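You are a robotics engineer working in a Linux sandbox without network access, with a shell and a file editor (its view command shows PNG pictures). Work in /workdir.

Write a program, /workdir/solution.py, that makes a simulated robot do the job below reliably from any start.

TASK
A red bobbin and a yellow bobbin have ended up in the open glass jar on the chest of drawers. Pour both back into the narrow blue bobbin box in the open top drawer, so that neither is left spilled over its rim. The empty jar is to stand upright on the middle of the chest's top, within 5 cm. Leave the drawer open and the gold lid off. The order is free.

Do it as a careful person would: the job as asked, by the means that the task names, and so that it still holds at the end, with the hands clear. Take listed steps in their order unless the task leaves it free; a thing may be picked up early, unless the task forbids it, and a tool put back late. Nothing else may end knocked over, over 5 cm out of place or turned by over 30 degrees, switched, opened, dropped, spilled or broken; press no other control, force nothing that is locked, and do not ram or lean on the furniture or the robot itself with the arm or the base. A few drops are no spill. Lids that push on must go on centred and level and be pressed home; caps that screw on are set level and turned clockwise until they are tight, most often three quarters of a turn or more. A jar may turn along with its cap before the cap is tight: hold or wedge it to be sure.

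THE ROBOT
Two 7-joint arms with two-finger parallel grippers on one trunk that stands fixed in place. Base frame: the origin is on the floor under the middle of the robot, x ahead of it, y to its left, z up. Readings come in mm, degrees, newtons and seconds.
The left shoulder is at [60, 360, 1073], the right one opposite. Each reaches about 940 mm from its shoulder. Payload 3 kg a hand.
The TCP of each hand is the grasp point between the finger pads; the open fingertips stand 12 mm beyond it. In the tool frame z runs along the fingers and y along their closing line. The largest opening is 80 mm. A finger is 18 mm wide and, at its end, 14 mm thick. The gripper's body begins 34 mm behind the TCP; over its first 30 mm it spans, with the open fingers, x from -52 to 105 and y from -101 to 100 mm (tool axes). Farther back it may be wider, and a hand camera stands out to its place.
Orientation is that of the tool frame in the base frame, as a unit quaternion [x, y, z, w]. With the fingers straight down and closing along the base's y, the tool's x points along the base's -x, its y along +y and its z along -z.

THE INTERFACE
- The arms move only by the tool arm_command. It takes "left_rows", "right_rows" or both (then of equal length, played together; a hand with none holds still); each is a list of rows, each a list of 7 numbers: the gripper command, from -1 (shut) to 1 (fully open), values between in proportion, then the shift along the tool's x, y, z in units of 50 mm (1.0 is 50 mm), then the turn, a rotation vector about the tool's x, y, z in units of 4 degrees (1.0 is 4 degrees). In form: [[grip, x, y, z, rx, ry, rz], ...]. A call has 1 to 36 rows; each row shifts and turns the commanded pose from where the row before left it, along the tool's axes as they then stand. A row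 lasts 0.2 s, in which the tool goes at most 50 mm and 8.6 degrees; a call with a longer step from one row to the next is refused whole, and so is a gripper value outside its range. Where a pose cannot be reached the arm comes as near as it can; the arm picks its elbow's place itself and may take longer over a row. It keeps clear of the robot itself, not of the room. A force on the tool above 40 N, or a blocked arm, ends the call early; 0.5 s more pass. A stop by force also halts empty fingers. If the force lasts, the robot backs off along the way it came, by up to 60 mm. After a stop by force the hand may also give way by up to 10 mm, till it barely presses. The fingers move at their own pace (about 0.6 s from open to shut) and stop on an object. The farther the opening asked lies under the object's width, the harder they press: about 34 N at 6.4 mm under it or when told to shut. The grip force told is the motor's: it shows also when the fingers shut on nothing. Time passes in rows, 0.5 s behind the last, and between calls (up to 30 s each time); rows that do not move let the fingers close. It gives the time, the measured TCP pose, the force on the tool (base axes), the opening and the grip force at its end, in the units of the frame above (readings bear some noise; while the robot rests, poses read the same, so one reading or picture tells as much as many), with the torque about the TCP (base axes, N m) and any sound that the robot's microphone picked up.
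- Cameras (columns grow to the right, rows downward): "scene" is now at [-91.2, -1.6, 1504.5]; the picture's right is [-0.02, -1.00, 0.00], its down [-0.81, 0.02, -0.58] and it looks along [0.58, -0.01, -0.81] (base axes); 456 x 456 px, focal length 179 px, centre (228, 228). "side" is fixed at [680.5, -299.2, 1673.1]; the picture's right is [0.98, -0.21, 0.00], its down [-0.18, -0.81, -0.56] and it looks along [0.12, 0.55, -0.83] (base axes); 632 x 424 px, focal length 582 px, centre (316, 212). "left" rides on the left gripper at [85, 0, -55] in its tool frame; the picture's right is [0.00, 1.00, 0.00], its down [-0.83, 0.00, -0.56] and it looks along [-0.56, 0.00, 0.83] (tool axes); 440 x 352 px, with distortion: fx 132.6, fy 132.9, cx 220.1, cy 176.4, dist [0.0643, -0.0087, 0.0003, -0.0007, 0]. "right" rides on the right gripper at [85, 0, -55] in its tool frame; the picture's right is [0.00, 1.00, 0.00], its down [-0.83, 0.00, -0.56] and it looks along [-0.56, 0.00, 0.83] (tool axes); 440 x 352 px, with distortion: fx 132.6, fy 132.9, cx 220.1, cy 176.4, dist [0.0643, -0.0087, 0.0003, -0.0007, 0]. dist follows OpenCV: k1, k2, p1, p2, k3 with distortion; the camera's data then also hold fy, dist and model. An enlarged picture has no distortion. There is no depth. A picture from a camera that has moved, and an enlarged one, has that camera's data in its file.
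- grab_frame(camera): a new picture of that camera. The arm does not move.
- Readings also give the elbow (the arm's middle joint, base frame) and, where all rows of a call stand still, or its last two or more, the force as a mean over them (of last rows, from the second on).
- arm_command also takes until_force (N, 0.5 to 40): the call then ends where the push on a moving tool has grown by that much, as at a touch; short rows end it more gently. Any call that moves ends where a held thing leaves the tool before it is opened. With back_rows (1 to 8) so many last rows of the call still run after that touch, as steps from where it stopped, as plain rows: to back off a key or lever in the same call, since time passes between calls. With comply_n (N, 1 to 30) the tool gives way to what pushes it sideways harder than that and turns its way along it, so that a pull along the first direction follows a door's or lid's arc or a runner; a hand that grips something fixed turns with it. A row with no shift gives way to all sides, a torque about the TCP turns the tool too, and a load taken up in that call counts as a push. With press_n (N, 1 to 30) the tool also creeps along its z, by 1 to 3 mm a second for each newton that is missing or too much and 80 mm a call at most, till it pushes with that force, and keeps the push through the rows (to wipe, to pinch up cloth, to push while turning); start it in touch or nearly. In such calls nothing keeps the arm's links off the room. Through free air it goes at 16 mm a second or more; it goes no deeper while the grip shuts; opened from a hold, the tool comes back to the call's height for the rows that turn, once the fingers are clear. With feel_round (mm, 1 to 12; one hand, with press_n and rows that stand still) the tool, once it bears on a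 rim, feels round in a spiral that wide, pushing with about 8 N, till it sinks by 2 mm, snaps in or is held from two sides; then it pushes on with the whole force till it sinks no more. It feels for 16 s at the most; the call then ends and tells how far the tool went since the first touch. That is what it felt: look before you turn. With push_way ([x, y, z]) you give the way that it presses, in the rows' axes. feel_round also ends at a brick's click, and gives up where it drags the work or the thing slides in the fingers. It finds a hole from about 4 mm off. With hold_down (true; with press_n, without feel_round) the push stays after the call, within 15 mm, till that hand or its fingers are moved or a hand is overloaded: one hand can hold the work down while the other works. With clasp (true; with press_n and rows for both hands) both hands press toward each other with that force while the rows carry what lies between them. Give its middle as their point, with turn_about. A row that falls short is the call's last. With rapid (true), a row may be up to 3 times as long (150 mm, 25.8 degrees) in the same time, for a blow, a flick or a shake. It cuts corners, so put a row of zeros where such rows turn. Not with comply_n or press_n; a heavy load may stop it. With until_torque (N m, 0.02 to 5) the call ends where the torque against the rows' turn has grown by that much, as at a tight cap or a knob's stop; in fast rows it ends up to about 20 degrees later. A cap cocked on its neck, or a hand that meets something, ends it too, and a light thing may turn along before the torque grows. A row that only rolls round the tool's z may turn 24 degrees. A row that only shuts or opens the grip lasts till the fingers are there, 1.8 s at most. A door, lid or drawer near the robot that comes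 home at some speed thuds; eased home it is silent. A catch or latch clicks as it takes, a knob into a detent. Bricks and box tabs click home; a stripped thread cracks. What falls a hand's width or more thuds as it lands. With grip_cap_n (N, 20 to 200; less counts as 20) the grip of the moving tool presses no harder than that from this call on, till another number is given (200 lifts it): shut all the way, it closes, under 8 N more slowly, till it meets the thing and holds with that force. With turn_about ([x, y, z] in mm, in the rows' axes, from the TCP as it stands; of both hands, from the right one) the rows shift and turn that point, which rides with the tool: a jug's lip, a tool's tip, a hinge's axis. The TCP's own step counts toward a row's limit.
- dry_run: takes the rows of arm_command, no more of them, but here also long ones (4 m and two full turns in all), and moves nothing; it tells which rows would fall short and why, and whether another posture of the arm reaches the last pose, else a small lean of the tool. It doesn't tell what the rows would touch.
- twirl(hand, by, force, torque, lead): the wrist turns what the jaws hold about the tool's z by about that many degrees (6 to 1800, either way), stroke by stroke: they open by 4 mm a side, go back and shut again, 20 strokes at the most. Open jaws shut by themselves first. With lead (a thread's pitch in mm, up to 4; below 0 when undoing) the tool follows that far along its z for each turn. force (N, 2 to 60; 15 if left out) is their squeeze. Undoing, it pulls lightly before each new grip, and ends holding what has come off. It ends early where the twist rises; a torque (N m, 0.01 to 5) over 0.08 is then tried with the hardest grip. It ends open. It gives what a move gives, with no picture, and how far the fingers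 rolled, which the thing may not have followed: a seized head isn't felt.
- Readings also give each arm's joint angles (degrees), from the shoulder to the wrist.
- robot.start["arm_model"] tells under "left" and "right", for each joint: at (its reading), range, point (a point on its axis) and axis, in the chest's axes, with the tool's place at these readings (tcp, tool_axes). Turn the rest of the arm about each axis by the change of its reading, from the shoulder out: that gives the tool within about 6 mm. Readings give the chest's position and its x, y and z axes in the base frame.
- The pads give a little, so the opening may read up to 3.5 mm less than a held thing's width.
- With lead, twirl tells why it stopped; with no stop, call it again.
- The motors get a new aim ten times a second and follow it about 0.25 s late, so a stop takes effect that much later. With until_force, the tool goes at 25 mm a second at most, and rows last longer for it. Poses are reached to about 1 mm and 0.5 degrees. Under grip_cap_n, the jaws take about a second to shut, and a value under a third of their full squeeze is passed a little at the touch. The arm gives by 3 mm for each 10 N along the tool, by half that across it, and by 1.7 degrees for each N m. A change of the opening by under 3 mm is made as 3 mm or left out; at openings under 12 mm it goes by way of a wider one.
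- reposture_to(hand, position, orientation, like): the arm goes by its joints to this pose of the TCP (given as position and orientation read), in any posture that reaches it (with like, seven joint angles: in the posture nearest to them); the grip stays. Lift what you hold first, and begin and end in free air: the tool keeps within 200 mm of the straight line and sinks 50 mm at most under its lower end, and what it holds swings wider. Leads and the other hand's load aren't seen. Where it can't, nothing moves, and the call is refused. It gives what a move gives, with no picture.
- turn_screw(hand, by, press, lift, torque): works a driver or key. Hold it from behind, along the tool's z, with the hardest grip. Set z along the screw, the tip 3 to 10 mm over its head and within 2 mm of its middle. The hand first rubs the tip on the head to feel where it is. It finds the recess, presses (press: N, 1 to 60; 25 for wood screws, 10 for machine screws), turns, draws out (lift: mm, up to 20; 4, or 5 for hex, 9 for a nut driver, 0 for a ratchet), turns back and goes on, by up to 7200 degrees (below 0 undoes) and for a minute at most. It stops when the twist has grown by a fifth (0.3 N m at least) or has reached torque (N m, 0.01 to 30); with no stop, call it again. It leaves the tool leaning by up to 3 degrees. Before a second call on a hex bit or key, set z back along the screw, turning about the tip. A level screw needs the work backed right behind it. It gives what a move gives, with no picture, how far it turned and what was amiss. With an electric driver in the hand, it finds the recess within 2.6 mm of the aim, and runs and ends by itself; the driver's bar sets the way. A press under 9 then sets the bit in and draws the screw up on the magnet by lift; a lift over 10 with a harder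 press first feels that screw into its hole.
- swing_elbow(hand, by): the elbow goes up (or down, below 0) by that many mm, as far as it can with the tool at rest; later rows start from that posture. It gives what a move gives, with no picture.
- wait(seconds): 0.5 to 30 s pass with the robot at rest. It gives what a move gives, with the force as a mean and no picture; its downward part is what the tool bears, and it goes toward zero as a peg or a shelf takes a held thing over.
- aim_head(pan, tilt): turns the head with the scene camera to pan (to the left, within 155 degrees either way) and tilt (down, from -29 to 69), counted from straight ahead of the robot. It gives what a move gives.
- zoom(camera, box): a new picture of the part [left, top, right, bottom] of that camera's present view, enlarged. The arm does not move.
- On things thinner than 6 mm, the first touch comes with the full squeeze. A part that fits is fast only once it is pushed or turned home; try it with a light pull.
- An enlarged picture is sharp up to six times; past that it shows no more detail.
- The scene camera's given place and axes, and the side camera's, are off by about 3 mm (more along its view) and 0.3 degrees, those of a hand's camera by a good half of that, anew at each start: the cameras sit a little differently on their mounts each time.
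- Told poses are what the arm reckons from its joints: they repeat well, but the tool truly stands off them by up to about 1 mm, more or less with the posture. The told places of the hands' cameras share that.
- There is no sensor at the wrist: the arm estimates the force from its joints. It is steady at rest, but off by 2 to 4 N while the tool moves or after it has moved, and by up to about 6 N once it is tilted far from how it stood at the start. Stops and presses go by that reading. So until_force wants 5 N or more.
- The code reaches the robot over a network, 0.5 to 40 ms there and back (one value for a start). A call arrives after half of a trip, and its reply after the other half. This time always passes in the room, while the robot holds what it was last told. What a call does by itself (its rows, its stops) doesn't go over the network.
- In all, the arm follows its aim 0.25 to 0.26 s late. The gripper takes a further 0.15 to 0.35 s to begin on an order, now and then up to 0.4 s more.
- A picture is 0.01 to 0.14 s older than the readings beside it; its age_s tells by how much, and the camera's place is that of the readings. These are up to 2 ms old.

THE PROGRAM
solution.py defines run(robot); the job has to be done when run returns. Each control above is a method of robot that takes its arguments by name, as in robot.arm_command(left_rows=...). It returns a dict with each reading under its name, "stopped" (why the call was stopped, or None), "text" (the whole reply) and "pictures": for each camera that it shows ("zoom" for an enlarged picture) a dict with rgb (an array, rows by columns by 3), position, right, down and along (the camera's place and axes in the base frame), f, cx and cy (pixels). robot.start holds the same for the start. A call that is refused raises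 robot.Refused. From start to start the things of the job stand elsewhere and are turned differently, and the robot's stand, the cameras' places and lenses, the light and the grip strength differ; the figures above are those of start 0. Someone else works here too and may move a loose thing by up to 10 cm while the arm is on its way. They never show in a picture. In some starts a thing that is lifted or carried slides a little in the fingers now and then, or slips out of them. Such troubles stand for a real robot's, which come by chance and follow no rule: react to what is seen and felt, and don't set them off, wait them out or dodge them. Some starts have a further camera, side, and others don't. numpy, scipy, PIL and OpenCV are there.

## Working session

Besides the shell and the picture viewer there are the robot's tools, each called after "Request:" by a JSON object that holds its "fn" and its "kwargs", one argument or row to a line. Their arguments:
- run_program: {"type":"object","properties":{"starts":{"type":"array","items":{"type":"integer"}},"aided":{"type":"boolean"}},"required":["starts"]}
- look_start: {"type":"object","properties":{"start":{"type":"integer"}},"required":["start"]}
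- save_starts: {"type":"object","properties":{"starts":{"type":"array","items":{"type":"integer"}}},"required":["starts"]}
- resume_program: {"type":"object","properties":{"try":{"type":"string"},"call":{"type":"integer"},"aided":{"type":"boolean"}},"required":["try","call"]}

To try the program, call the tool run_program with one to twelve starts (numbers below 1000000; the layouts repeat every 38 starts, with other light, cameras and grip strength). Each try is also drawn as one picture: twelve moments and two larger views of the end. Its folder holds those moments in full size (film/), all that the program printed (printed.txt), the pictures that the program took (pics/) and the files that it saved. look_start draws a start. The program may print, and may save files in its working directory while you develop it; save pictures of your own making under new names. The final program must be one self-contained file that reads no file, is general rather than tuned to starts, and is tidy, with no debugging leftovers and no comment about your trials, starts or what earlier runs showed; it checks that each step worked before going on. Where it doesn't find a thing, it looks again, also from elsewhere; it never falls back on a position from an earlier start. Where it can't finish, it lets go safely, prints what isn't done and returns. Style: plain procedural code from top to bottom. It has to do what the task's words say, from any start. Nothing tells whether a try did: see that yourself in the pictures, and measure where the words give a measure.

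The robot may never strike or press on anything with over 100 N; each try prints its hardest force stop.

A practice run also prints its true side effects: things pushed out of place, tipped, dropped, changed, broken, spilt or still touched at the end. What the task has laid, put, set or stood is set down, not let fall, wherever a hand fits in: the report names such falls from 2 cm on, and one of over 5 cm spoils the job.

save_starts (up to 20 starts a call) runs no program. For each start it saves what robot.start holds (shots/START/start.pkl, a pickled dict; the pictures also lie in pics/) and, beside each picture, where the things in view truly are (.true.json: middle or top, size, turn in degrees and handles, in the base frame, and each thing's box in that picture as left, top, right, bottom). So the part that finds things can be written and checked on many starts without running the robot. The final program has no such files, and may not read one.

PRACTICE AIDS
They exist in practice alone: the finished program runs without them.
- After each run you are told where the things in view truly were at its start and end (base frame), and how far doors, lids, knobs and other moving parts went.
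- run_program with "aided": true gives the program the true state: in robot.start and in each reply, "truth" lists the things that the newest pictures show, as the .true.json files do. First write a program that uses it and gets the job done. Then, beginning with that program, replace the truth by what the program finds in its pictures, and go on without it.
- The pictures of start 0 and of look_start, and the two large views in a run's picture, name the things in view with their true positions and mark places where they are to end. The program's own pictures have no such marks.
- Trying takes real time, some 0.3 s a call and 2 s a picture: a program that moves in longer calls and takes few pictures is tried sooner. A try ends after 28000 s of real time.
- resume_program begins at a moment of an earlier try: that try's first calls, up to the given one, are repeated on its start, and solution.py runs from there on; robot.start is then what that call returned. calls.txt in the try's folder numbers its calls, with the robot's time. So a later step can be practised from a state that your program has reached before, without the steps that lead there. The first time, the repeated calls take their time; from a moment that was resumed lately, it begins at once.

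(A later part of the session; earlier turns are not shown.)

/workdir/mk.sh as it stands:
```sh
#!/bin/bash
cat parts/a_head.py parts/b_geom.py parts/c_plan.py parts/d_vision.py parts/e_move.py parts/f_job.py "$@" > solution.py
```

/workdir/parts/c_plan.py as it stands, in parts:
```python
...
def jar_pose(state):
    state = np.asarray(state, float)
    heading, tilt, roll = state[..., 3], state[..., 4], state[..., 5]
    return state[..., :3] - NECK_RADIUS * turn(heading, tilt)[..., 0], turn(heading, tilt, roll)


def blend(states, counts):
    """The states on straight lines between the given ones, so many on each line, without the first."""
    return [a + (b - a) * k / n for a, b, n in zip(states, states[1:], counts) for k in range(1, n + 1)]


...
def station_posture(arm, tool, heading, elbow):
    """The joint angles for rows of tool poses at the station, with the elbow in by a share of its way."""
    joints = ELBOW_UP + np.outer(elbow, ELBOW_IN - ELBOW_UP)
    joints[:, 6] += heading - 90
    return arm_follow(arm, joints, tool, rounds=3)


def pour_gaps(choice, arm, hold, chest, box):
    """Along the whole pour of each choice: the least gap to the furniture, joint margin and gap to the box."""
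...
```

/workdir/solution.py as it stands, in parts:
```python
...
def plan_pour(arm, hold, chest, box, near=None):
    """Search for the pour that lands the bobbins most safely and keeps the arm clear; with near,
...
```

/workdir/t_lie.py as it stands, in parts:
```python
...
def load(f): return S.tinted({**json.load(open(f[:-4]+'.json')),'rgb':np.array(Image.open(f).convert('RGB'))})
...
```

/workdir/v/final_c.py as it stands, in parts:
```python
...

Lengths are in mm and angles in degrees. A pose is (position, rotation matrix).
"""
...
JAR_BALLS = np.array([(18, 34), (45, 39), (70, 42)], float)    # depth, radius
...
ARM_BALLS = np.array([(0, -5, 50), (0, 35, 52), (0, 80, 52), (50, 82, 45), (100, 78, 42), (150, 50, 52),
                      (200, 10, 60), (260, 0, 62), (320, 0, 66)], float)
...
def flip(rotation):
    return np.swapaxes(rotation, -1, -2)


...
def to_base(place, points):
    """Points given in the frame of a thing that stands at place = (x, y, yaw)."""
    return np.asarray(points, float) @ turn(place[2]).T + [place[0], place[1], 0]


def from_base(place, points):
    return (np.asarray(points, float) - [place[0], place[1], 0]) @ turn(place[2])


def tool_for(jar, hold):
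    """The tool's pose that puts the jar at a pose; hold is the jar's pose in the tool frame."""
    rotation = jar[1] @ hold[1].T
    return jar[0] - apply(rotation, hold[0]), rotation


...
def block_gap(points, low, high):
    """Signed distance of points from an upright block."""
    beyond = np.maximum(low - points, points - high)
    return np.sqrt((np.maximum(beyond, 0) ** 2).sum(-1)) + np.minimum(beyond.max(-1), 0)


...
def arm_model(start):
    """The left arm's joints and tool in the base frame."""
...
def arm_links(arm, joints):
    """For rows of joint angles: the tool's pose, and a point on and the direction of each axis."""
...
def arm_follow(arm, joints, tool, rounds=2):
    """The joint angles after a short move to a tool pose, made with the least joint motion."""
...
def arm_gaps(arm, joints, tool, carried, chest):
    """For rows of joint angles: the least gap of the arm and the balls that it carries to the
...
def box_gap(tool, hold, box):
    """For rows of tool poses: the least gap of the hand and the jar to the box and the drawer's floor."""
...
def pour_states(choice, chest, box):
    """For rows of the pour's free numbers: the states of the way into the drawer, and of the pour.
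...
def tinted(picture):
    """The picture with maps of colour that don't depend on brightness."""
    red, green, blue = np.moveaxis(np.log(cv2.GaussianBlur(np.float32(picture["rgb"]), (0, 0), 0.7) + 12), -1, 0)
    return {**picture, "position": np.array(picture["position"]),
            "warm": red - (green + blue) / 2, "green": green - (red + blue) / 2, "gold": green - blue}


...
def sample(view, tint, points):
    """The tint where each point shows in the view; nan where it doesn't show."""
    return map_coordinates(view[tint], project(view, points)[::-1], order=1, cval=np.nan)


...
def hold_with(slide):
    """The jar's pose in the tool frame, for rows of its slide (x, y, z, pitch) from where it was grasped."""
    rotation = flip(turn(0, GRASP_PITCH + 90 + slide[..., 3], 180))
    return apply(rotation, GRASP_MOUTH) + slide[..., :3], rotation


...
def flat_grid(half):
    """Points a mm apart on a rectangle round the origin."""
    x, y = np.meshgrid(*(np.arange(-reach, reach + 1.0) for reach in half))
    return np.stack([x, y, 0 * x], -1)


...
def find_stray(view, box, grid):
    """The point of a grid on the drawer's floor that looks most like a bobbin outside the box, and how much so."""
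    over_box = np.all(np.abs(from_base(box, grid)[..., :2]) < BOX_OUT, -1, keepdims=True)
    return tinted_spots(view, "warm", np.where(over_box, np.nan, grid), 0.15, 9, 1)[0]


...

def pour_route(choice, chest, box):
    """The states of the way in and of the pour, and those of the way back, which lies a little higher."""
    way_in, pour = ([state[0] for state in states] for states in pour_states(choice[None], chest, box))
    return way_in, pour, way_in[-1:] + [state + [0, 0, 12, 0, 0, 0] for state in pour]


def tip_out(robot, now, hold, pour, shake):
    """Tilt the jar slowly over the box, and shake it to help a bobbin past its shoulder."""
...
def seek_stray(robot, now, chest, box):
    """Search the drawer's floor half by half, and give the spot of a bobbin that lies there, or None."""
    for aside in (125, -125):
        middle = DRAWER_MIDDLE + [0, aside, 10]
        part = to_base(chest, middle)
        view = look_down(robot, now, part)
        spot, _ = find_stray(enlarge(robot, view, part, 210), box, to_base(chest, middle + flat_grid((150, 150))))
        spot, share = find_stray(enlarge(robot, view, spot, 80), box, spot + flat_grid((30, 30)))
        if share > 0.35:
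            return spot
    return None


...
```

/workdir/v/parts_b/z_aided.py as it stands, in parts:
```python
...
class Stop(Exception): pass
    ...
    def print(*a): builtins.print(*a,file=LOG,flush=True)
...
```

```bash
cd /workdir && ./mk.sh && cat > t_back.py <<'E'
import pickle,numpy as np,solution as S
np.set_printoptions(precision=1,suppress=True,linewidth=200)
import glob
st=pickle.load(open(glob.glob('shots/14/start.pkl')[0],'rb'))
arm=S.arm_model(st)
chest=np.array([798,270,0.]);box=np.array([470,436,-53.])
ch=np.array([ 88.7,   1.3,   9.8,  23.9, -16. ,  42. , -17. , 657.8,   1.1,  34. ,  13.4,   0.7])
hold=S.hold_with(np.array([-9.4,  1.3,  3.9,  0. ]))
boxs=np.array([471.2, 433.2, -52.8])
wi,po,wb=S.pour_route(ch,chest,boxs)
j=np.array([[57.,56.6,-53.5,136.5,93.8,58.,-162.3]])
jb=np.c_[hold[0]-np.outer(S.JAR_BALLS[:,0],hold[1][:,2]),S.JAR_BALLS[:,1]]
carried=np.vstack([S.HAND_BALLS,S.FINGER_BALLS,jb])
for s in S.blend([po[0]]+po+wb[::-1],[1]+[2]*4+[1]+[2]*5):
    tool=S.tool_for(S.jar_pose(s[None]),hold);j=S.arm_follow(arm,j,tool,4)
    (p,r),pts,ax=S.arm_links(arm,j)
    hand=p[:,None]+carried[:,:3]@S.flip(r)
    fore=pts[:,4:5]+S.ARM_BALLS[:,:1]*ax[:,4:5]-S.ARM_BALLS[:,1:2]*ax[:,5:6]
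    balls=S.from_base(chest,np.concatenate([hand,fore,pts[:,3:4]],1))[0]
    rad=np.r_[carried[:,3],S.ARM_BALLS[:,2],S.ELBOW_RADIUS]
    G=np.array([S.block_gap(balls,b[:3],b[3:])-rad for b in S.FURNITURE])
    print(s,j[0],G.min(1),G.argmin(1))
print(len(carried))
E
python3 t_back.py
```

```text
[472.9 404.5 658.9  88.7 102.    1.3] [  57.2   56.6  -53.6  136.7   93.8   57.8 -162.3] [ 10.7  72.2  56.7  51.7 321.9 199.7 366. ] [ 7  7 23  9 29  9 32]
[472.9 404.5 658.6  88.7 106.    2.1] [  54.    56.2  -53.6  135.7   92.2   61.7 -163.8] [ 10.   70.2  57.7  46.3 324.9 193.4 359.5] [ 7  7 23  9 29  3 32]
[472.9 404.5 658.3  88.7 110.    2.9] [  50.7   56.   -53.4  134.6   90.6   65.7 -165.1] [ 10.2  68.2  58.7  41.5 328.3 174.8 353.4] [ 7  7 23  9 29  3 32]
[472.9 404.5 658.1  88.7 114.    3.7] [  47.3   56.1  -53.   133.2   88.9   69.7 -166.3] [ 11.3  66.2  59.7  37.  331.9 156.6 347.8] [ 7  7 23  9 29  3 32]
[472.9 404.5 657.8  88.7 118.    4.5] [  43.8   56.3  -52.4  131.5   87.3   73.8 -167.4] [ 13.6  64.2  60.8  33.1 335.8 138.9 342.6] [ 7  7 23  9 29  3 32]
[478.  397.  657.8  88.7 126.    6.2] [  37.4   57.3  -50.6  127.3   84.4   81.5 -168.6] [ 19.4  55.3  68.   30.9 336.8 113.1 329.8] [ 7  7 23  5 29  3 32]
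[483.1 389.5 657.8  88.7 134.    7.8] [  31.    59.   -48.2  122.3   81.8   89.1 -169.7] [  9.8  46.5  75.3  17.3 338.6  90.6 318.5] [32  7 23  1 29  3 32]
[483.1 389.5 674.8  88.7 139.    8.8] [  27.8   58.5  -48.2  120.5   78.9   94.5 -170.3] [ 16.2  44.3  76.7  13.1 344.7  73.7 312.1] [32  7 23  1 29  3 32]
[483.1 389.5 691.8  88.7 144.    9.8] [  24.6   58.1  -48.   118.5   76.1   99.8 -170.8] [  9.7  42.1  78.1  11.4 351.   58.5 306.1] [ 6  7 23  1 29  3 32]
[483.1 389.5 703.8  88.7 144.    9.8] [  25.4   56.6  -49.   119.4   75.3  100.1 -170.3] [  1.   42.1  78.1  15.4 351.   58.5 304.8] [ 6  7 23  5 29  3 32]
[483.1 389.5 686.8  88.7 139.    8.8] [  28.6   56.9  -49.3  121.5   77.9   94.8 -169.8] [  7.3  44.3  76.7  20.3 344.7  73.7 310.7] [ 6  7 23  5 29  3 32]
[483.1 389.5 669.8  88.7 134.    7.8] [  31.8   57.5  -49.3  123.3   80.9   89.4 -169.2] [ 14.4  46.5  75.3  26.4 338.6  90.6 316.9] [ 6  7 23  5 29  3 32]
[478.  397.  669.8  88.7 126.    6.2] [  38.3   55.7  -51.8  128.3   83.2   81.7 -168. ] [  8.1  55.3  68.   30.9 336.8 113.1 328.8] [ 7  7 23  5 29  3 32]
[472.9 404.5 669.8  88.7 118.    4.5] [  44.7   54.7  -53.8  132.5   85.9   73.8 -166.8] [  5.1  64.2  60.8  33.1 335.8 138.9 342. ] [ 7  7 23  9 29  3 32]
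[472.9 404.5 670.1  88.7 114.    3.7] [  48.2   54.4  -54.4  134.1   87.5   69.7 -165.6] [  4.4  66.2  59.7  37.  331.9 156.6 347.4] [ 7  7 23  9 29  3 32]
[472.9 404.5 670.3  88.7 110.    2.9] [  51.7   54.3  -54.8  135.5   89.1   65.7 -164.4] [  4.9  68.2  58.7  41.5 328.3 174.8 353.2] [ 7  7 23  9 29  3 32]
[472.9 404.5 670.6  88.7 106.    2.1] [  55.1   54.5  -55.1  136.7   90.6   61.7 -163. ] [  6.3  70.2  57.7  46.3 324.9 193.4 359.3] [ 7  7 23  9 29  3 32]
[472.9 404.5 670.9  88.7 102.    1.3] [  58.3   55.   -55.1  137.7   92.2   57.8 -161.6] [  8.2  72.2  56.7  51.7 321.9 199.7 365.8] [ 7  7 23  9 29  9 32]
[469.6 404.5 674.9  88.7  97.8   1.3] [  62.1   55.2  -55.6  138.9   92.2   54.1 -159.1] [ 11.8  75.9  53.2  57.8 318.9 205.8 374.5] [ 7  7 23  9 29  9 32]
[466.2 404.5 678.9  88.7  93.5   1.3] [  65.7   55.7  -55.9  140.    92.    50.6 -156.4] [ 15.5  79.8  49.7  64.4 300.7 212.4 384. ] [ 7  7 23  9 33  9 32]
30
```

```bash
cd /workdir && nproc; ls shots | wc -l; ls shots/14 shots/14/pics; cat t_plan.py | head -40; cat t_sp0.py | head -30; cat parts/x5.py parts/x6.py | head -70
```

```text
2
38
shots/14:
pics
start.pkl

shots/14/pics:
000_left.json
000_left.png
000_left.true.json
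000_right.json
000_right.png
000_right.true.json
000_scene.json
000_scene.png
000_scene.true.json
000_side.json
000_side.png
000_side.true.json
import os;os.environ['OPENBLAS_NUM_THREADS']='1'
from t_grasp import *
import time
exec(open('parts/c_plan.py').read())
POP,IT,SEED,STRAT=10,70,0,'randtobest1bin';DEBUG=True
def setup(s):
    t=truth(s);return np.r_[t['cloth chest top_t']['top'][:2],0],np.r_[t['bobbin box']['centre'][:2],t['bobbin box']['yaw']]
if __name__=='__main__':
  hold=hold_for(float(sys.argv[1]))
  for s in [int(x) for x in sys.argv[2:]]:
    ch,box=setup(s)
    t0=time.time()
    x=plan_pour(arm,hold,ch,box)
    print(s,'box',from_base(ch,np.r_[box[:2],0])[:2]+[210,0],box[2]%180,x[:-1],round(x[-1],2),np.ravel(pour_margins(x[None],arm,hold,ch,box)),'%.0fs'%(time.time()-t0),flush=True)
import glob,pickle,numpy as np
import solution as S
np.set_printoptions(precision=0,suppress=True)
for d in sorted(glob.glob('runs/02[5-9]_*')+glob.glob('runs/030_*')):
    try: chest,box,_,_,out,arm=pickle.load(open(d+'/spill.pkl','rb'))
    except Exception as e: print(d,'none'); continue
    T={}
    for _,tr in out:
        for t in tr: T[t['name']]=t
    o=d[5:]+f' n={len(out)} box {S.from_base(chest,np.r_[box[:2],0])[:2]}'
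    for n,t in T.items():
        if 'bobbin' in n and 'box' not in n or 'jar' in n and 'lid' not in n:
            o+=f" | {n[:6]} {S.from_base(chest,t['centre'])}"
    print(o)
print(T.keys())
for t in T.values(): print(t)


def tip_out(robot, now, hold, pour, shake):
    move(robot, now, [tool_for(jar_pose(pour[0]), hold)], SHUT, step=12, spin=3)
    out = []
    for state in blend(pour, [2, 2, 4, 2]):
        move(robot, now, [tool_for(jar_pose(state), hold)], SHUT, step=6, spin=1.5)
        truth = robot.grab_frame(camera="left")["truth"]
        mouth, axes = jar_at(tool_pose(now), hold)
        d = [round(float(-((np.array(t["centre"]) - mouth) @ axes)[2])) if t["centre"][2] > 652 else "B" for t in truth if t["name"] == "thread bobbin"]
        out.append(f"{state[4]:.0f}:" + ",".join(map(str, d)))
    open("exit.txt", "w").write(" ".join(out))
    raise KeyboardInterrupt


_run = run
def run(robot):
    global retrace, swing_to
    _r, _s = retrace, swing_to
    import os
    retrace = lambda *a: (_ for _ in ()).throw(KeyboardInterrupt())
    try:
        _run(robot)
    except KeyboardInterrupt:
        pass


_tip_out = tip_out
def tip_out(robot, now, hold, pour, shake):
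    rng = np.random.default_rng(int(now["time"] * 10))
    d = unit(CH[:2] + [-330, 0] - pour[2][:2])
    a = np.radians(pour[0][3]); side = np.array([-np.sin(a), np.cos(a)])
    side = side * np.sign(side @ d)
    off = np.r_[side * rng.uniform(18, 42), 14, 0, 0, 0]
    _tip_out(robot, now, hold, [s + off for s in pour], shake)


def run(robot):
    import pickle
    global CH
    now, arm = dict(robot.start), arm_model(robot.start)
    chest, box = survey(robot, now); CH = chest
    choice = plan_pour(arm, hold_with(np.zeros(4)), chest, box)
    hold = pick_jar(robot, now, chest)
    pour_bobbins(robot, now, arm, hold, chest, box, choice)
    stand_jar(robot, now, chest)
    box, inside, spot = see_bobbins(robot, now, box)
    out = []
    for part in to_base(chest, [(-315, y, DRAWER_Z) for y in (-140, 140)]):
        take_posture(robot, now, (np.array([part[0] + 30, part[1], 1020]), turn(0, 180)), POSTURE_DOWN)
        g = robot.grab_frame(camera="left")
        out.append((enlarge(robot, tinted(g["pictures"]["left"]), part, 190), g["truth"]))
    pickle.dump((chest, box, inside, spot, out, arm), open("spill.pkl", "wb"))
```

```bash
cd /workdir && cat > t_plans.py <<'E'
import os;os.environ['OPENBLAS_NUM_THREADS']='1'
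import sys,json,glob,pickle,numpy as np,importlib
from multiprocessing import Pool
import solution as S
def setup(s):
    T={}
    for f in glob.glob(f'shots/{s}/pics/*.true.json'):
        d=json.load(open(f))
        for t in (d if isinstance(d,list) else d.get('things',d.get('truth'))):
            T[(t['name'],'top' in t)]=t
    ch=np.r_[T['cloth chest top',True]['top'][:2],0];b=T['bobbin box',False]
    return S.arm_model(pickle.load(open(f'shots/{s}/start.pkl','rb'))),ch,np.r_[b['centre'][:2],b['yaw']]
def one(s):
    arm,ch,box=setup(s)
    return s,S.plan_pour(arm,S.hold_with(S.JAR_SAG),ch,box)
if __name__=='__main__':
    with Pool(2) as p: R=dict(p.map(one,range(38),1))
    pickle.dump(R,open(sys.argv[1],'wb'))
E
python3 -c "
import t_plans as T; print(T.setup(14)[1:])" && time python3 t_plans.py v/plans_c.pkl
```

```text
(array([798., 270.,   0.]), array([470., 436., -53.]))
real	5m44.321s
user	11m21.930s
sys	0m0.206s
```

```bash
cd /workdir && cat > t_back2.py <<'E'
import pickle,sys,numpy as np,solution as S
from t_plans import setup
np.set_printoptions(precision=1,suppress=True,linewidth=220)
R=pickle.load(open(sys.argv[1],'rb'));hold=S.hold_with(S.JAR_SAG)
jb=np.c_[hold[0]-np.outer(S.JAR_BALLS[:,0],hold[1][:,2]),S.JAR_BALLS[:,1]]
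carried=np.vstack([S.HAND_BALLS,S.FINGER_BALLS,jb])
for s,ch in R.items():
    arm,chest,box=setup(s)
    wi,po,wb=S.pour_route(ch,chest,box)
    g=np.ravel(S.pour_gaps(ch[None],arm,hold,chest,box))
    j=S.station_posture(arm,S.tool_for(S.jar_pose(wi[:1]),hold),ch[0],ch[-1])
    for st in S.blend(wi+po,[3,6,1,2,1,1,2,1]): j=S.arm_follow(arm,j,S.tool_for(S.jar_pose(st[None]),hold))
    out=[]
    Z=np.array([0,0,1,0,0,0.])
    lift=np.clip(g[0]-4,0,12)
    for back in ([p+12*Z for p in po],[p+12*Z for p in po[:-1]]+[po[-1]+max(12-ch[9],0)*Z],[p+lift*Z for p in po]):
        k=j;G=[]
        for st in S.blend(po[-1:]+back[::-1]+wi[-1:],[1,2,4,2,2,2]):
            tool=S.tool_for(S.jar_pose(st[None]),hold);k=S.arm_follow(arm,k,tool);G.append(S.arm_gaps(arm,k,tool,carried,chest))
        out.append(np.min(G,0)[:,0])
    print(s,'head %.0f z'%ch[0],ch[7:10],'gaps',g,'back',*out)
E
python3 t_back2.py v/plans_c.pkl
```

```text
0 head 66 z [657.4   0.4  21.4] gaps [13.6 11.2  4.9] back [ 7.7 13.2] [ 7.7 13.2] [ 9.2 13.1]
1 head 170 z [649.3   8.4  28.1] gaps [21.1 32.5  5. ] back [22.5 33.4] [21.1 32.5] [22.5 33.4]
2 head 170 z [649.5   8.3  32.1] gaps [20.8 23.   5.1] back [21.1 24.1] [20.9 23. ] [21.1 24.1]
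3 head 108 z [646.1   7.9  15.5] gaps [21.9 23.8  4.9] back [17.3 27.4] [17.3 27.5] [17.3 27.4]
4 head 121 z [646.3   8.8  20.1] gaps [22.  20.9  4.9] back [24.8 21.9] [22.1 22. ] [24.8 21.9]
5 head 278 z [656.1   1.1  34.7] gaps [18.2 13.8  5. ] back [20.5 14.4] [18.1 13.8] [20.5 14.4]
6 head 165 z [646.1   8.7  14.7] gaps [21.8 20.7  5. ] back [20.3 21.6] [20.3 20.7] [20.3 21.6]
7 head 157 z [648.    7.5  17.8] gaps [21.9 30.3  4.9] back [16.6 27.9] [16.6 27.9] [16.6 27.9]
8 head 103 z [646.    8.9  25.4] gaps [21.9 23.5  5. ] back [18.6 31.3] [18.6 31.3] [18.6 31.3]
9 head 84 z [646.1   8.8  13.7] gaps [22.  30.3  5. ] back [28.3 30.9] [23.6 30.9] [28.3 30.9]
10 head 62 z [659.4   0.2  20. ] gaps [21.2 20.6  5. ] back [11.9 21. ] [11.9 20.7] [11.9 21. ]
11 head 115 z [646.5   8.9  22.7] gaps [21.6 25.1  4.8] back [26.9 30. ] [21.6 30. ] [26.9 30. ]
12 head 91 z [647.3   8.9  34.4] gaps [21.3 20.7  4.9] back [21.6 28.2] [21.3 28.2] [21.6 28.2]
13 head 79 z [646.    7.9  16.7] gaps [22.  24.   4.8] back [26.3 25.8] [22.  25.8] [26.3 25.8]
14 head 287 z [646.6   7.1  31.5] gaps [14.8 14.8  5.5] back [16.5 15.5] [15.3 14.8] [16.3 15.4]
15 head 116 z [646.7   8.3  20.6] gaps [21.6 18.   4.8] back [24.6 19. ] [21.7 19.1] [24.6 19. ]
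16 head 64 z [646.    8.9  14.7] gaps [24.1 20.2  4.9] back [28.  20.8] [31.1 20.9] [28.  20.8]
17 head 96 z [647.2   8.6  23.8] gaps [21.7 29.5  5. ] back [29.4 38.6] [21.7 37.9] [29.4 38.6]
18 head 103 z [646.    9.1  14.2] gaps [21.8 25.5  5.1] back [19.1 26.9] [19.1 27. ] [19.1 26.9]
19 head 89 z [658.6   0.7  34.2] gaps [11.2 20.5  8.5] back [-0.6 21. ] [ 9.3 20.4] [ 4.2 21. ]
20 head 91 z [651.4   4.1  14.1] gaps [17.6 13.1  5. ] back [13.4 13.2] [13.4 13.2] [13.4 13.2]
21 head 71 z [653.5   2.1  17.3] gaps [17.7 13.9  4.8] back [ 9.9 16. ] [ 9.9 16. ] [ 9.9 16. ]
22 head 67 z [646.5   8.5  30.6] gaps [21.7 15.7  5. ] back [20.9 17.3] [21.6 17.3] [20.9 17.3]
23 head 110 z [646.5   8.3  32.3] gaps [21.6 27.1  4.9] back [20.9 27.4] [20.9 27.5] [20.9 27.4]
24 head 109 z [647.3   7.9  34.6] gaps [19.3 18.   5. ] back [19.3 17.8] [19.3 17.9] [19.3 17.8]
25 head 127 z [648.7   8.3  27.2] gaps [21.4 32.3  5. ] back [18.9 37.3] [18.9 37.3] [18.9 37.3]
26 head 68 z [655.5   0.   18.5] gaps [12.7 11.1  4.8] back [ 8.3 13.4] [ 8.3 13.4] [ 9.3 13.3]
27 head 128 z [647.    8.7  20.4] gaps [21.3 37.   5. ] back [24.  35.7] [21.3 35.7] [24.  35.7]
28 head 58 z [651.9   5.7  35. ] gaps [18.1 15.5  5.1] back [20.7 23.9] [18.1 23.9] [20.7 23.9]
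29 head 173 z [646.2   8.6  17.3] gaps [21.7 19.   5. ] back [18.6 20. ] [18.6 19. ] [18.6 20. ]
30 head 83 z [646.    8.8  14.6] gaps [23.7 19.4  5. ] back [29.1 18.9] [29.2 19. ] [29.1 18.9]
31 head 106 z [646.    7.8  15.4] gaps [22.2 24.2  5. ] back [17.7 25.3] [17.7 24.7] [17.7 25.3]
32 head 126 z [651.4   4.2   6.2] gaps [16.1 12.   4.8] back [10.5 13.1] [10.5 13.1] [10.5 13.1]
33 head 96 z [646.    9.5  16.8] gaps [23.1 15.8  5.1] back [17.6 17.1] [17.6 17.1] [17.6 17.1]
34 head 108 z [646.2   9.7  17.3] gaps [22.5 22.1  4.9] back [25.2 27.3] [22.5 27.3] [25.2 27.3]
35 head 92 z [646.    8.8  15.5] gaps [22.4 21.6  4.9] back [19.2 27.8] [19.2 27.8] [19.2 27.8]
36 head 88 z [648.6   8.4  16.7] gaps [21.8 18.4  5. ] back [16.3 18.7] [16.3 18.7] [16.3 18.7]
37 head 110 z [651.1   4.9   6.7] gaps [23.4 16.8  4.8] back [15.5 18.3] [15.5 18.3] [15.5 18.3]
```

```bash
cd /workdir && cat > t_stray.py <<'E'
import glob,json,re,numpy as np,cv2,solution as S
from PIL import Image
np.set_printoptions(precision=2,suppress=True,linewidth=220)
def load(f):
    d=json.load(open(f[:-4]+'.json'));d['rgb']=np.array(Image.open(f).convert('RGB'));return S.tinted(d)
cases=[('058_start280',(470,436,-53),(798,270,0),[66,67,70,71,107,108,111,112,146,147]),
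       ('058_start285',(559,431,29),(848,270,0),[70,71]),
       ('055_start247',(559,430,29),(848,266,0),[66,67,70,71,161,162,165,166])]
ims=[]
for d,box,chest,ns in cases:
    box=np.array(box,float);chest=np.array(chest,float)
    for a,b in zip(ns[::2],ns[1::2]):
        va,vb=load(f'runs/{d}/pics/{a:03d}_zoom.png'),load(f'runs/{d}/pics/{b:03d}_zoom.png')
        aside=125 if va['position'][1]>chest[1] else -125
        spot,s1=S.find_stray(va,box,S.to_base(chest,S.DRAWER_MIDDLE+[0,aside,10]+S.flat_grid((150,150))))
        g=spot+S.flat_grid((30,30))
        spot2,s2=S.find_stray(vb,box,g)
        print(d,a,spot,round(s1,2),spot2,round(s2,2))
        rgb=np.stack([S.sample({**vb,'c':np.float32(vb['rgb'][...,k])},'c',g) for k in range(3)],-1)
        row=[np.nan_to_num(rgb)]
        for t in('warm','gold'):
            w=S.sample(vb,t,g);row.append(np.repeat(np.clip(128+np.nan_to_num(w-np.nanmedian(w))*800,0,255)[...,None],3,-1))
        ims.append(np.vstack(row))
im=np.uint8(np.hstack(ims));Image.fromarray(im).resize((im.shape[1]*2,im.shape[0]*2)).save('v/a.png')
E
python3 t_stray.py; for d in 036_start133 037_start13 038_start13 039_start26 040_start5 041_start1 042_start7 043_start5 044_start26 045_start26 052_start17; do echo $d; grep -h "645\. \]" runs/$d/log.txt | grep tinted | cut -c1-80; done
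```

```text
058_start280 66 [504. 515. 645.] 0.29 [504. 514. 645.] 0.35
058_start280 70 [617. 119. 645.] 0.15 [612. 118. 645.] 0.06
058_start280 107 [503. 515. 645.] 0.34 [503. 514. 645.] 0.33
058_start280 111 [623. 155. 645.] 0.15 [615. 152. 645.] 0.05
058_start280 146 [504. 515. 645.] 0.34 [503. 514. 645.] 0.35
058_start285 70 [576. 490. 645.] 0.83 [576. 490. 645.] 0.68
055_start247 66 [614. 533. 645.] 0.22 [635. 551. 645.] 0.16
055_start247 70 [611. 188. 645.] 0.22 [614. 191. 645.] 0.1
055_start247 161 [651. 533. 645.] 0.23 [661. 549. 645.] 0.19
055_start247 165 [609. 189. 645.] 0.21 [605. 178. 645.] 0.09
036_start133
tinted_spots [(array([555.7, 525.5, 645. ]), 0.83)] 0.0s
tinted_spots [(array([554.7, 524.5, 645. ]), 0.71)] 0.0s
037_start13
tinted_spots [(array([669.6, 280.6, 645. ]), 0.85)] 0.0s
tinted_spots [(array([666.6, 293.6, 645. ]), 0.15)] 0.0s
tinted_spots [(array([668.6, 284.6, 645. ]), 0.85)] 0.0s
tinted_spots [(array([668.6, 293.6, 645. ]), 0.14)] 0.0s
tinted_spots [(array([668.9, 281.1, 645. ]), 0.87)] 0.0s
tinted_spots [(array([667.9, 294.1, 645. ]), 0.16)] 0.0s
tinted_spots [(array([667.9, 284.1, 645. ]), 0.85)] 0.0s
tinted_spots [(array([667.9, 293.1, 645. ]), 0.16)] 0.0s
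tinted_spots [(array([669.4, 281.1, 645. ]), 0.85)] 0.0s
tinted_spots [(array([666.4, 294.1, 645. ]), 0.13)] 0.0s
tinted_spots [(array([668.4, 284.1, 645. ]), 0.87)] 0.0s
tinted_spots [(array([667.4, 291.1, 645. ]), 0.14)] 0.0s
tinted_spots [(array([668.3, 281.7, 645. ]), 0.83)] 0.0s
tinted_spots [(array([667.3, 293.7, 645. ]), 0.15)] 0.0s
tinted_spots [(array([668.3, 282.7, 645. ]), 0.83)] 0.0s
tinted_spots [(array([667.3, 292.7, 645. ]), 0.16)] 0.0s
tinted_spots [(array([669.3, 281.2, 645. ]), 0.84)] 0.0s
tinted_spots [(array([666.3, 293.2, 645. ]), 0.15)] 0.0s
tinted_spots [(array([668.3, 284.2, 645. ]), 0.85)] 0.0s
tinted_spots [(array([668.3, 291.2, 645. ]), 0.15)] 0.0s
tinted_spots [(array([669.3, 280.9, 645. ]), 0.85)] 0.0s
tinted_spots [(array([666.3, 294.9, 645. ]), 0.15)] 0.0s
tinted_spots [(array([668.3, 284.9, 645. ]), 0.86)] 0.0s
tinted_spots [(array([668.3, 292.9, 645. ]), 0.16)] 0.0s
038_start13
tinted_spots [(array([668.5, 280.8, 645. ]), 0.86)] 0.0s
tinted_spots [(array([667.5, 281.8, 645. ]), 0.77)] 0.0s
tinted_spots [(array([586.4, 303.3, 645. ]), 0.13)] 0.0s
tinted_spots [(array([565.4, 303.3, 645. ]), 0.05)] 0.0s
tinted_spots [(array([674.2, 171.2, 645. ]), 0.3)] 0.0s
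tinted_spots [(array([676.2, 166.2, 645. ]), 0.06)] 0.0s
tinted_spots [(array([610.7, 535.9, 645. ]), 0.15)] 0.0s
tinted_spots [(array([608.7, 536.9, 645. ]), 0.1)] 0.0s
tinted_spots [(array([669.1, 150.9, 645. ]), 0.29)] 0.0s
tinted_spots [(array([659.1, 133.9, 645. ]), 0.05)] 0.0s
tinted_spots [(array([640.2, 476. , 645. ]), 0.14)] 0.0s
tinted_spots [(array([623.2, 465. , 645. ]), 0.04)] 0.0s
tinted_spots [(array([666.7, 150.1, 645. ]), 0.28)] 0.0s
tinted_spots [(array([673.7, 167.1, 645. ]), 0.05)] 0.0s
tinted_spots [(array([609.2, 538.3, 645. ]), 0.13)] 0.0s
tinted_spots [(array([608.2, 539.3, 645. ]), 0.09)] 0.0s
tinted_spots [(array([671.4, 133. , 645. ]), 0.29)] 0.0s
tinted_spots [(array([657.4, 136. , 645. ]), 0.07)] 0.0s
tinted_spots [(array([642.7, 476.8, 645. ]), 0.14)] 0.0s
tinted_spots [(array([665.7, 454.8, 645. ]), 0.05)] 0.0s
tinted_spots [(array([675.6, 135.9, 645. ]), 0.29)] 0.0s
tinted_spots [(array([659.6, 133.9, 645. ]), 0.07)] 0.0s
039_start26
tinted_spots [(array([625.6, 590.9, 645. ]), 0.2)] 0.0s
tinted_spots [(array([628.6, 598.9, 645. ]), 0.08)] 0.0s
tinted_spots [(array([608.8, 163.9, 645. ]), 0.15)] 0.0s
tinted_spots [(array([608.8, 160.9, 645. ]), 0.06)] 0.0s
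tinted_spots [(array([561.4, 589.5, 645. ]), 0.21)] 0.0s
tinted_spots [(array([561.4, 591.5, 645. ]), 0.08)] 0.0s
tinted_spots [(array([626.8, 226.4, 645. ]), 0.15)] 0.0s
tinted_spots [(array([629.8, 242.4, 645. ]), 0.04)] 0.0s
tinted_spots [(array([611.7, 550.9, 645. ]), 0.2)] 0.0s
tinted_spots [(array([627.7, 531.9, 645. ]), 0.07)] 0.0s
tinted_spots [(array([625.2, 223.9, 645. ]), 0.15)] 0.0s
tinted_spots [(array([625.2, 245.9, 645. ]), 0.04)] 0.0s
tinted_spots [(array([560.7, 590.4, 645. ]), 0.2)] 0.0s
tinted_spots [(array([560.7, 594.4, 645. ]), 0.11)] 0.0s
tinted_spots [(array([624.1, 238.3, 645. ]), 0.15)] 0.0s
tinted_spots [(array([630.1, 239.3, 645. ]), 0.05)] 0.0s
tinted_spots [(array([561.8, 589.6, 645. ]), 0.21)] 0.0s
tinted_spots [(array([560.8, 591.6, 645. ]), 0.11)] 0.0s
tinted_spots [(array([625.1, 240.5, 645. ]), 0.15)] 0.0s
tinted_spots [(array([629.1, 239.5, 645. ]), 0.04)] 0.0s
tinted_spots [(array([563.6, 590.1, 645. ]), 0.21)] 0.0s
tinted_spots [(array([561.6, 590.1, 645. ]), 0.09)] 0.0s
tinted_spots [(array([541.6, 238.2, 645. ]), 0.14)] 0.0s
tinted_spots [(array([558.6, 231.2, 645. ]), 0.06)] 0.0s
tinted_spots [(array([609.4, 542.4, 645. ]), 0.2)] 0.0s
tinted_spots [(array([626.4, 532.4, 645. ]), 0.06)] 0.0s
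tinted_spots [(array([612.4, 166.4, 645. ]), 0.15)] 0.0s
tinted_spots [(array([613.4, 164.4, 645. ]), 0.07)] 0.0s
040_start5
tinted_spots [(array([487.9, 376.4, 645. ]), 0.5)] 0.0s
tinted_spots [(array([487.9, 376.4, 645. ]), 0.75)] 0.0s
tinted_spots [(array([496.5, 406.6, 645. ]), 0.46)] 0.0s
tinted_spots [(array([496.5, 406.6, 645. ]), 0.75)] 0.0s
tinted_spots [(array([496.2, 406.5, 645. ]), 0.45)] 0.0s
tinted_spots [(array([496.2, 406.5, 645. ]), 0.75)] 0.0s
tinted_spots [(array([497.2, 406.6, 645. ]), 0.47)] 0.0s
tinted_spots [(array([496.2, 406.6, 645. ]), 0.75)] 0.0s
tinted_spots [(array([496.2, 405.7, 645. ]), 0.46)] 0.0s
tinted_spots [(array([496.2, 406.7, 645. ]), 0.72)] 0.0s
tinted_spots [(array([496.5, 406.7, 645. ]), 0.44)] 0.0s
tinted_spots [(array([496.5, 405.7, 645. ]), 0.73)] 0.0s
tinted_spots [(array([496.6, 406.7, 645. ]), 0.45)] 0.0s
tinted_spots [(array([496.6, 406.7, 645. ]), 0.72)] 0.0s
041_start1
tinted_spots [(array([519.7, 247.5, 645. ]), 0.55)] 0.0s
tinted_spots [(array([519.7, 246.5, 645. ]), 0.58)] 0.0s
tinted_spots [(array([677.4, 297.8, 645. ]), 0.21)] 0.0s
tinted_spots [(array([684.4, 287.8, 645. ]), 0.12)] 0.0s
tinted_spots [(array([396.6, 219.4, 645. ]), 0.78)] 0.0s
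tinted_spots [(array([396.6, 218.4, 645. ]), 0.73)] 0.0s
042_start7
tinted_spots [(array([529.7, 269. , 645. ]), 0.84)] 0.0s
tinted_spots [(array([529.7, 269. , 645. ]), 0.77)] 0.0s
043_start5
tinted_spots [(array([487.6, 376.6, 645. ]), 0.54)] 0.0s
tinted_spots [(array([487.6, 376.6, 645. ]), 0.77)] 0.0s
tinted_spots [(array([500.7, 408.4, 645. ]), 0.46)] 0.0s
tinted_spots [(array([500.7, 408.4, 645. ]), 0.69)] 0.0s
044_start26
tinted_spots [(array([625.8, 590.6, 645. ]), 0.2)] 0.0s
tinted_spots [(array([630.8, 596.6, 645. ]), 0.09)] 0.0s
tinted_spots [(array([622.5, 169.6, 645. ]), 0.16)] 0.0s
tinted_spots [(array([608.5, 163.6, 645. ]), 0.06)] 0.0s
045_start26
tinted_spots [(array([513.2, 400.7, 645. ]), 0.85)] 0.0s
tinted_spots [(array([512.2, 400.7, 645. ]), 0.71)] 0.0s
052_start17
tinted_spots [(array([611.6, 590. , 645. ]), 0.18)] 0.0s
tinted_spots [(array([610.6, 590. , 645. ]), 0.1)] 0.0s
tinted_spots [(array([646.5, 246. , 645. ]), 0.14)] 0.0s
tinted_spots [(array([645.5, 243. , 645. ]), 0.04)] 0.0s
tinted_spots [(array([662. , 546.9, 645. ]), 0.18)] 0.0s
tinted_spots [(array([660. , 556.9, 645. ]), 0.06)] 0.0s
tinted_spots [(array([621.3, 247. , 645. ]), 0.14)] 0.0s
tinted_spots [(array([612.3, 246. , 645. ]), 0.05)] 0.0s
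tinted_spots [(array([616. , 588.3, 645. ]), 0.2)] 0.0s
tinted_spots [(array([612. , 590.3, 645. ]), 0.1)] 0.0s
tinted_spots [(array([650.2, 250.2, 645. ]), 0.15)] 0.0s
tinted_spots [(array([649.2, 243.2, 645. ]), 0.05)] 0.0s
tinted_spots [(array([612.5, 588.7, 645. ]), 0.19)] 0.0s
tinted_spots [(array([610.5, 589.7, 645. ]), 0.1)] 0.0s
tinted_spots [(array([594.4, 239.7, 645. ]), 0.14)] 0.0s
tinted_spots [(array([614.4, 245.7, 645. ]), 0.07)] 0.0s
tinted_spots [(array([616.2, 590.1, 645. ]), 0.18)] 0.0s
tinted_spots [(array([612.2, 589.1, 645. ]), 0.09)] 0.0s
tinted_spots [(array([593.4, 236.1, 645. ]), 0.15)] 0.0s
tinted_spots [(array([614.4, 244.1, 645. ]), 0.07)] 0.0s
tinted_spots [(array([612. , 589.2, 645. ]), 0.17)] 0.0s
tinted_spots [(array([610. , 589.2, 645. ]), 0.1)] 0.0s
tinted_spots [(array([594. , 241.2, 645. ]), 0.15)] 0.0s
tinted_spots [(array([596. , 240.2, 645. ]), 0.06)] 0.0s
tinted_spots [(array([609.5, 587.5, 645. ]), 0.18)] 0.0s
tinted_spots [(array([611.5, 590.5, 645. ]), 0.11)] 0.0s
tinted_spots [(array([595.2, 239.5, 645. ]), 0.15)] 0.0s
tinted_spots [(array([614.2, 246.5, 645. ]), 0.06)] 0.0s
```

View /workdir/v/a.png

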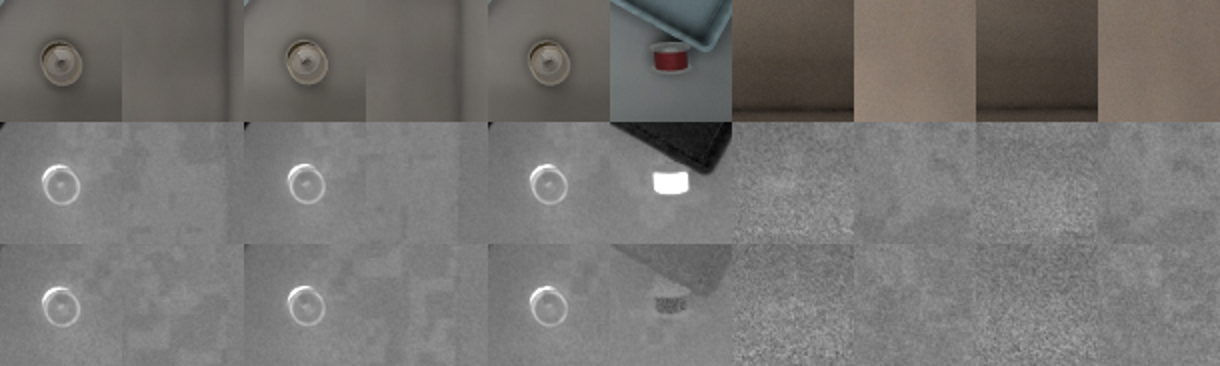

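```bash
cd /workdir && python3 - <<'E'
p='parts/f_job.py';s=open(p).read()
old=s[s.index("def pour_route("):s.index("def tip_out(")]
new='''def pour_route(choice, arm, hold, chest, box):
    """The states of the way in and of the pour, and those of the way back, which lies higher as room allows."""
    way_in, pour = ([state[0] for state in states] for states in pour_states(choice[None], chest, box))
    higher = min(12, pour_gaps(choice[None], arm, hold, chest, box)[0, 0] - 4)
    return way_in, pour, way_in[-1:] + [state + [0, 0, higher, 0, 0, 0] for state in pour[:-1]] + pour[-1:]


'''
s=s.replace(old,new)
assert s.count("pour_route(choice, chest, box)")==3
s=s.replace("pour_route(choice, chest, box)","pour_route(choice, arm, hold, chest, box)")
assert s.count("if share > 0.35:")==1
s=s.replace("if share > 0.35:","if share > 0.25:")
open(p,'w').write(s)
E
./mk.sh && diff solution.py v/final_c.py; awk 'length>120' solution.py; python3 - <<'E'
import pickle,numpy as np,solution as S
from t_plans import setup
np.set_printoptions(precision=1,suppress=True,linewidth=220)
R=pickle.load(open('v/plans_c.pkl','rb'));hold=S.hold_with(S.JAR_SAG)
jb=np.c_[hold[0]-np.outer(S.JAR_BALLS[:,0],hold[1][:,2]),S.JAR_BALLS[:,1]]
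carried=np.vstack([S.HAND_BALLS,S.FINGER_BALLS,jb]);o=[]
for s,ch in R.items():
    arm,chest,box=setup(s)
    wi,po,wb=S.pour_route(ch,arm,hold,chest,box)
    j=S.station_posture(arm,S.tool_for(S.jar_pose(wi[:1]),hold),ch[0],ch[-1])
    for st in S.blend(wi+po,[3,6,1,2,1,1,2,1]): j=S.arm_follow(arm,j,S.tool_for(S.jar_pose(st[None]),hold))
    G=[]
    for st in S.blend(wb[::-1],[2,4,2,2,2]):
        tool=S.tool_for(S.jar_pose(st[None]),hold);j=S.arm_follow(arm,j,tool);G.append((*S.arm_gaps(arm,j,tool,carried,chest),S.box_gap(tool,hold,box)))
    o.append(np.min(G,0)[:,0])
print(np.array(o).T)
E
```

```text
697,698c697,698
< def pour_route(choice, arm, hold, chest, box):
<     """The states of the way in and of the pour, and those of the way back, which lies higher as room allows."""
---
> def pour_route(choice, chest, box):
>     """The states of the way in and of the pour, and those of the way back, which lies a little higher."""
700,701c700
<     higher = min(12, pour_gaps(choice[None], arm, hold, chest, box)[0, 0] - 4)
<     return way_in, pour, way_in[-1:] + [state + [0, 0, higher, 0, 0, 0] for state in pour[:-1]] + pour[-1:]
---
>     return way_in, pour, way_in[-1:] + [state + [0, 0, 12, 0, 0, 0] for state in pour]
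725c724
<     way_in, pour, way_back = pour_route(choice, arm, hold, chest, box)
---
>     way_in, pour, way_back = pour_route(choice, chest, box)
733c732
<         way_in, pour, way_back = pour_route(choice, arm, hold, chest, box)
---
>         way_in, pour, way_back = pour_route(choice, chest, box)
737c736
<             way_in, pour, way_back = pour_route(choice, arm, hold, chest, box)
---
>             way_in, pour, way_back = pour_route(choice, chest, box)
822c821
<         if share > 0.25:
---
>         if share > 0.35:
[[ 9.2 23.7 22.4 17.3 25.7 21.2 20.3 16.6 18.6 28.3 11.9 29.8 21.7 26.3 17.1 25.4 31.1 29.4 19.1 11.  13.4  9.9 27.5 20.9 20.6 18.9  9.3 32.5 22.9 18.6 29.2 17.7 10.5 17.6 27.8 19.2 16.3 15.5]
 [13.1 34.7 25.  27.5 22.  16.5 22.3 27.9 31.3 30.9 21.  30.  28.2 25.8 17.7 19.1 20.9 38.5 27.  20.9 13.2 16.  17.3 27.5 17.9 37.3 13.3 35.7 23.9 22.  19.  24.9 13.2 17.1 27.3 27.8 18.7 18.3]
 [ 7.8 12.3 12.4  8.9  9.7 16.6 10.2  9.3 10.9  9.  11.  11.  14.1  9.4 11.6  9.6  9.7 11.2  9.3 13.5 12.9 10.8 13.7 13.2 11.4 14.   9.4 10.5 13.3 11.2  9.5  8.9 12.7 10.2  9.8 12.2 11.1 11.9]]
```

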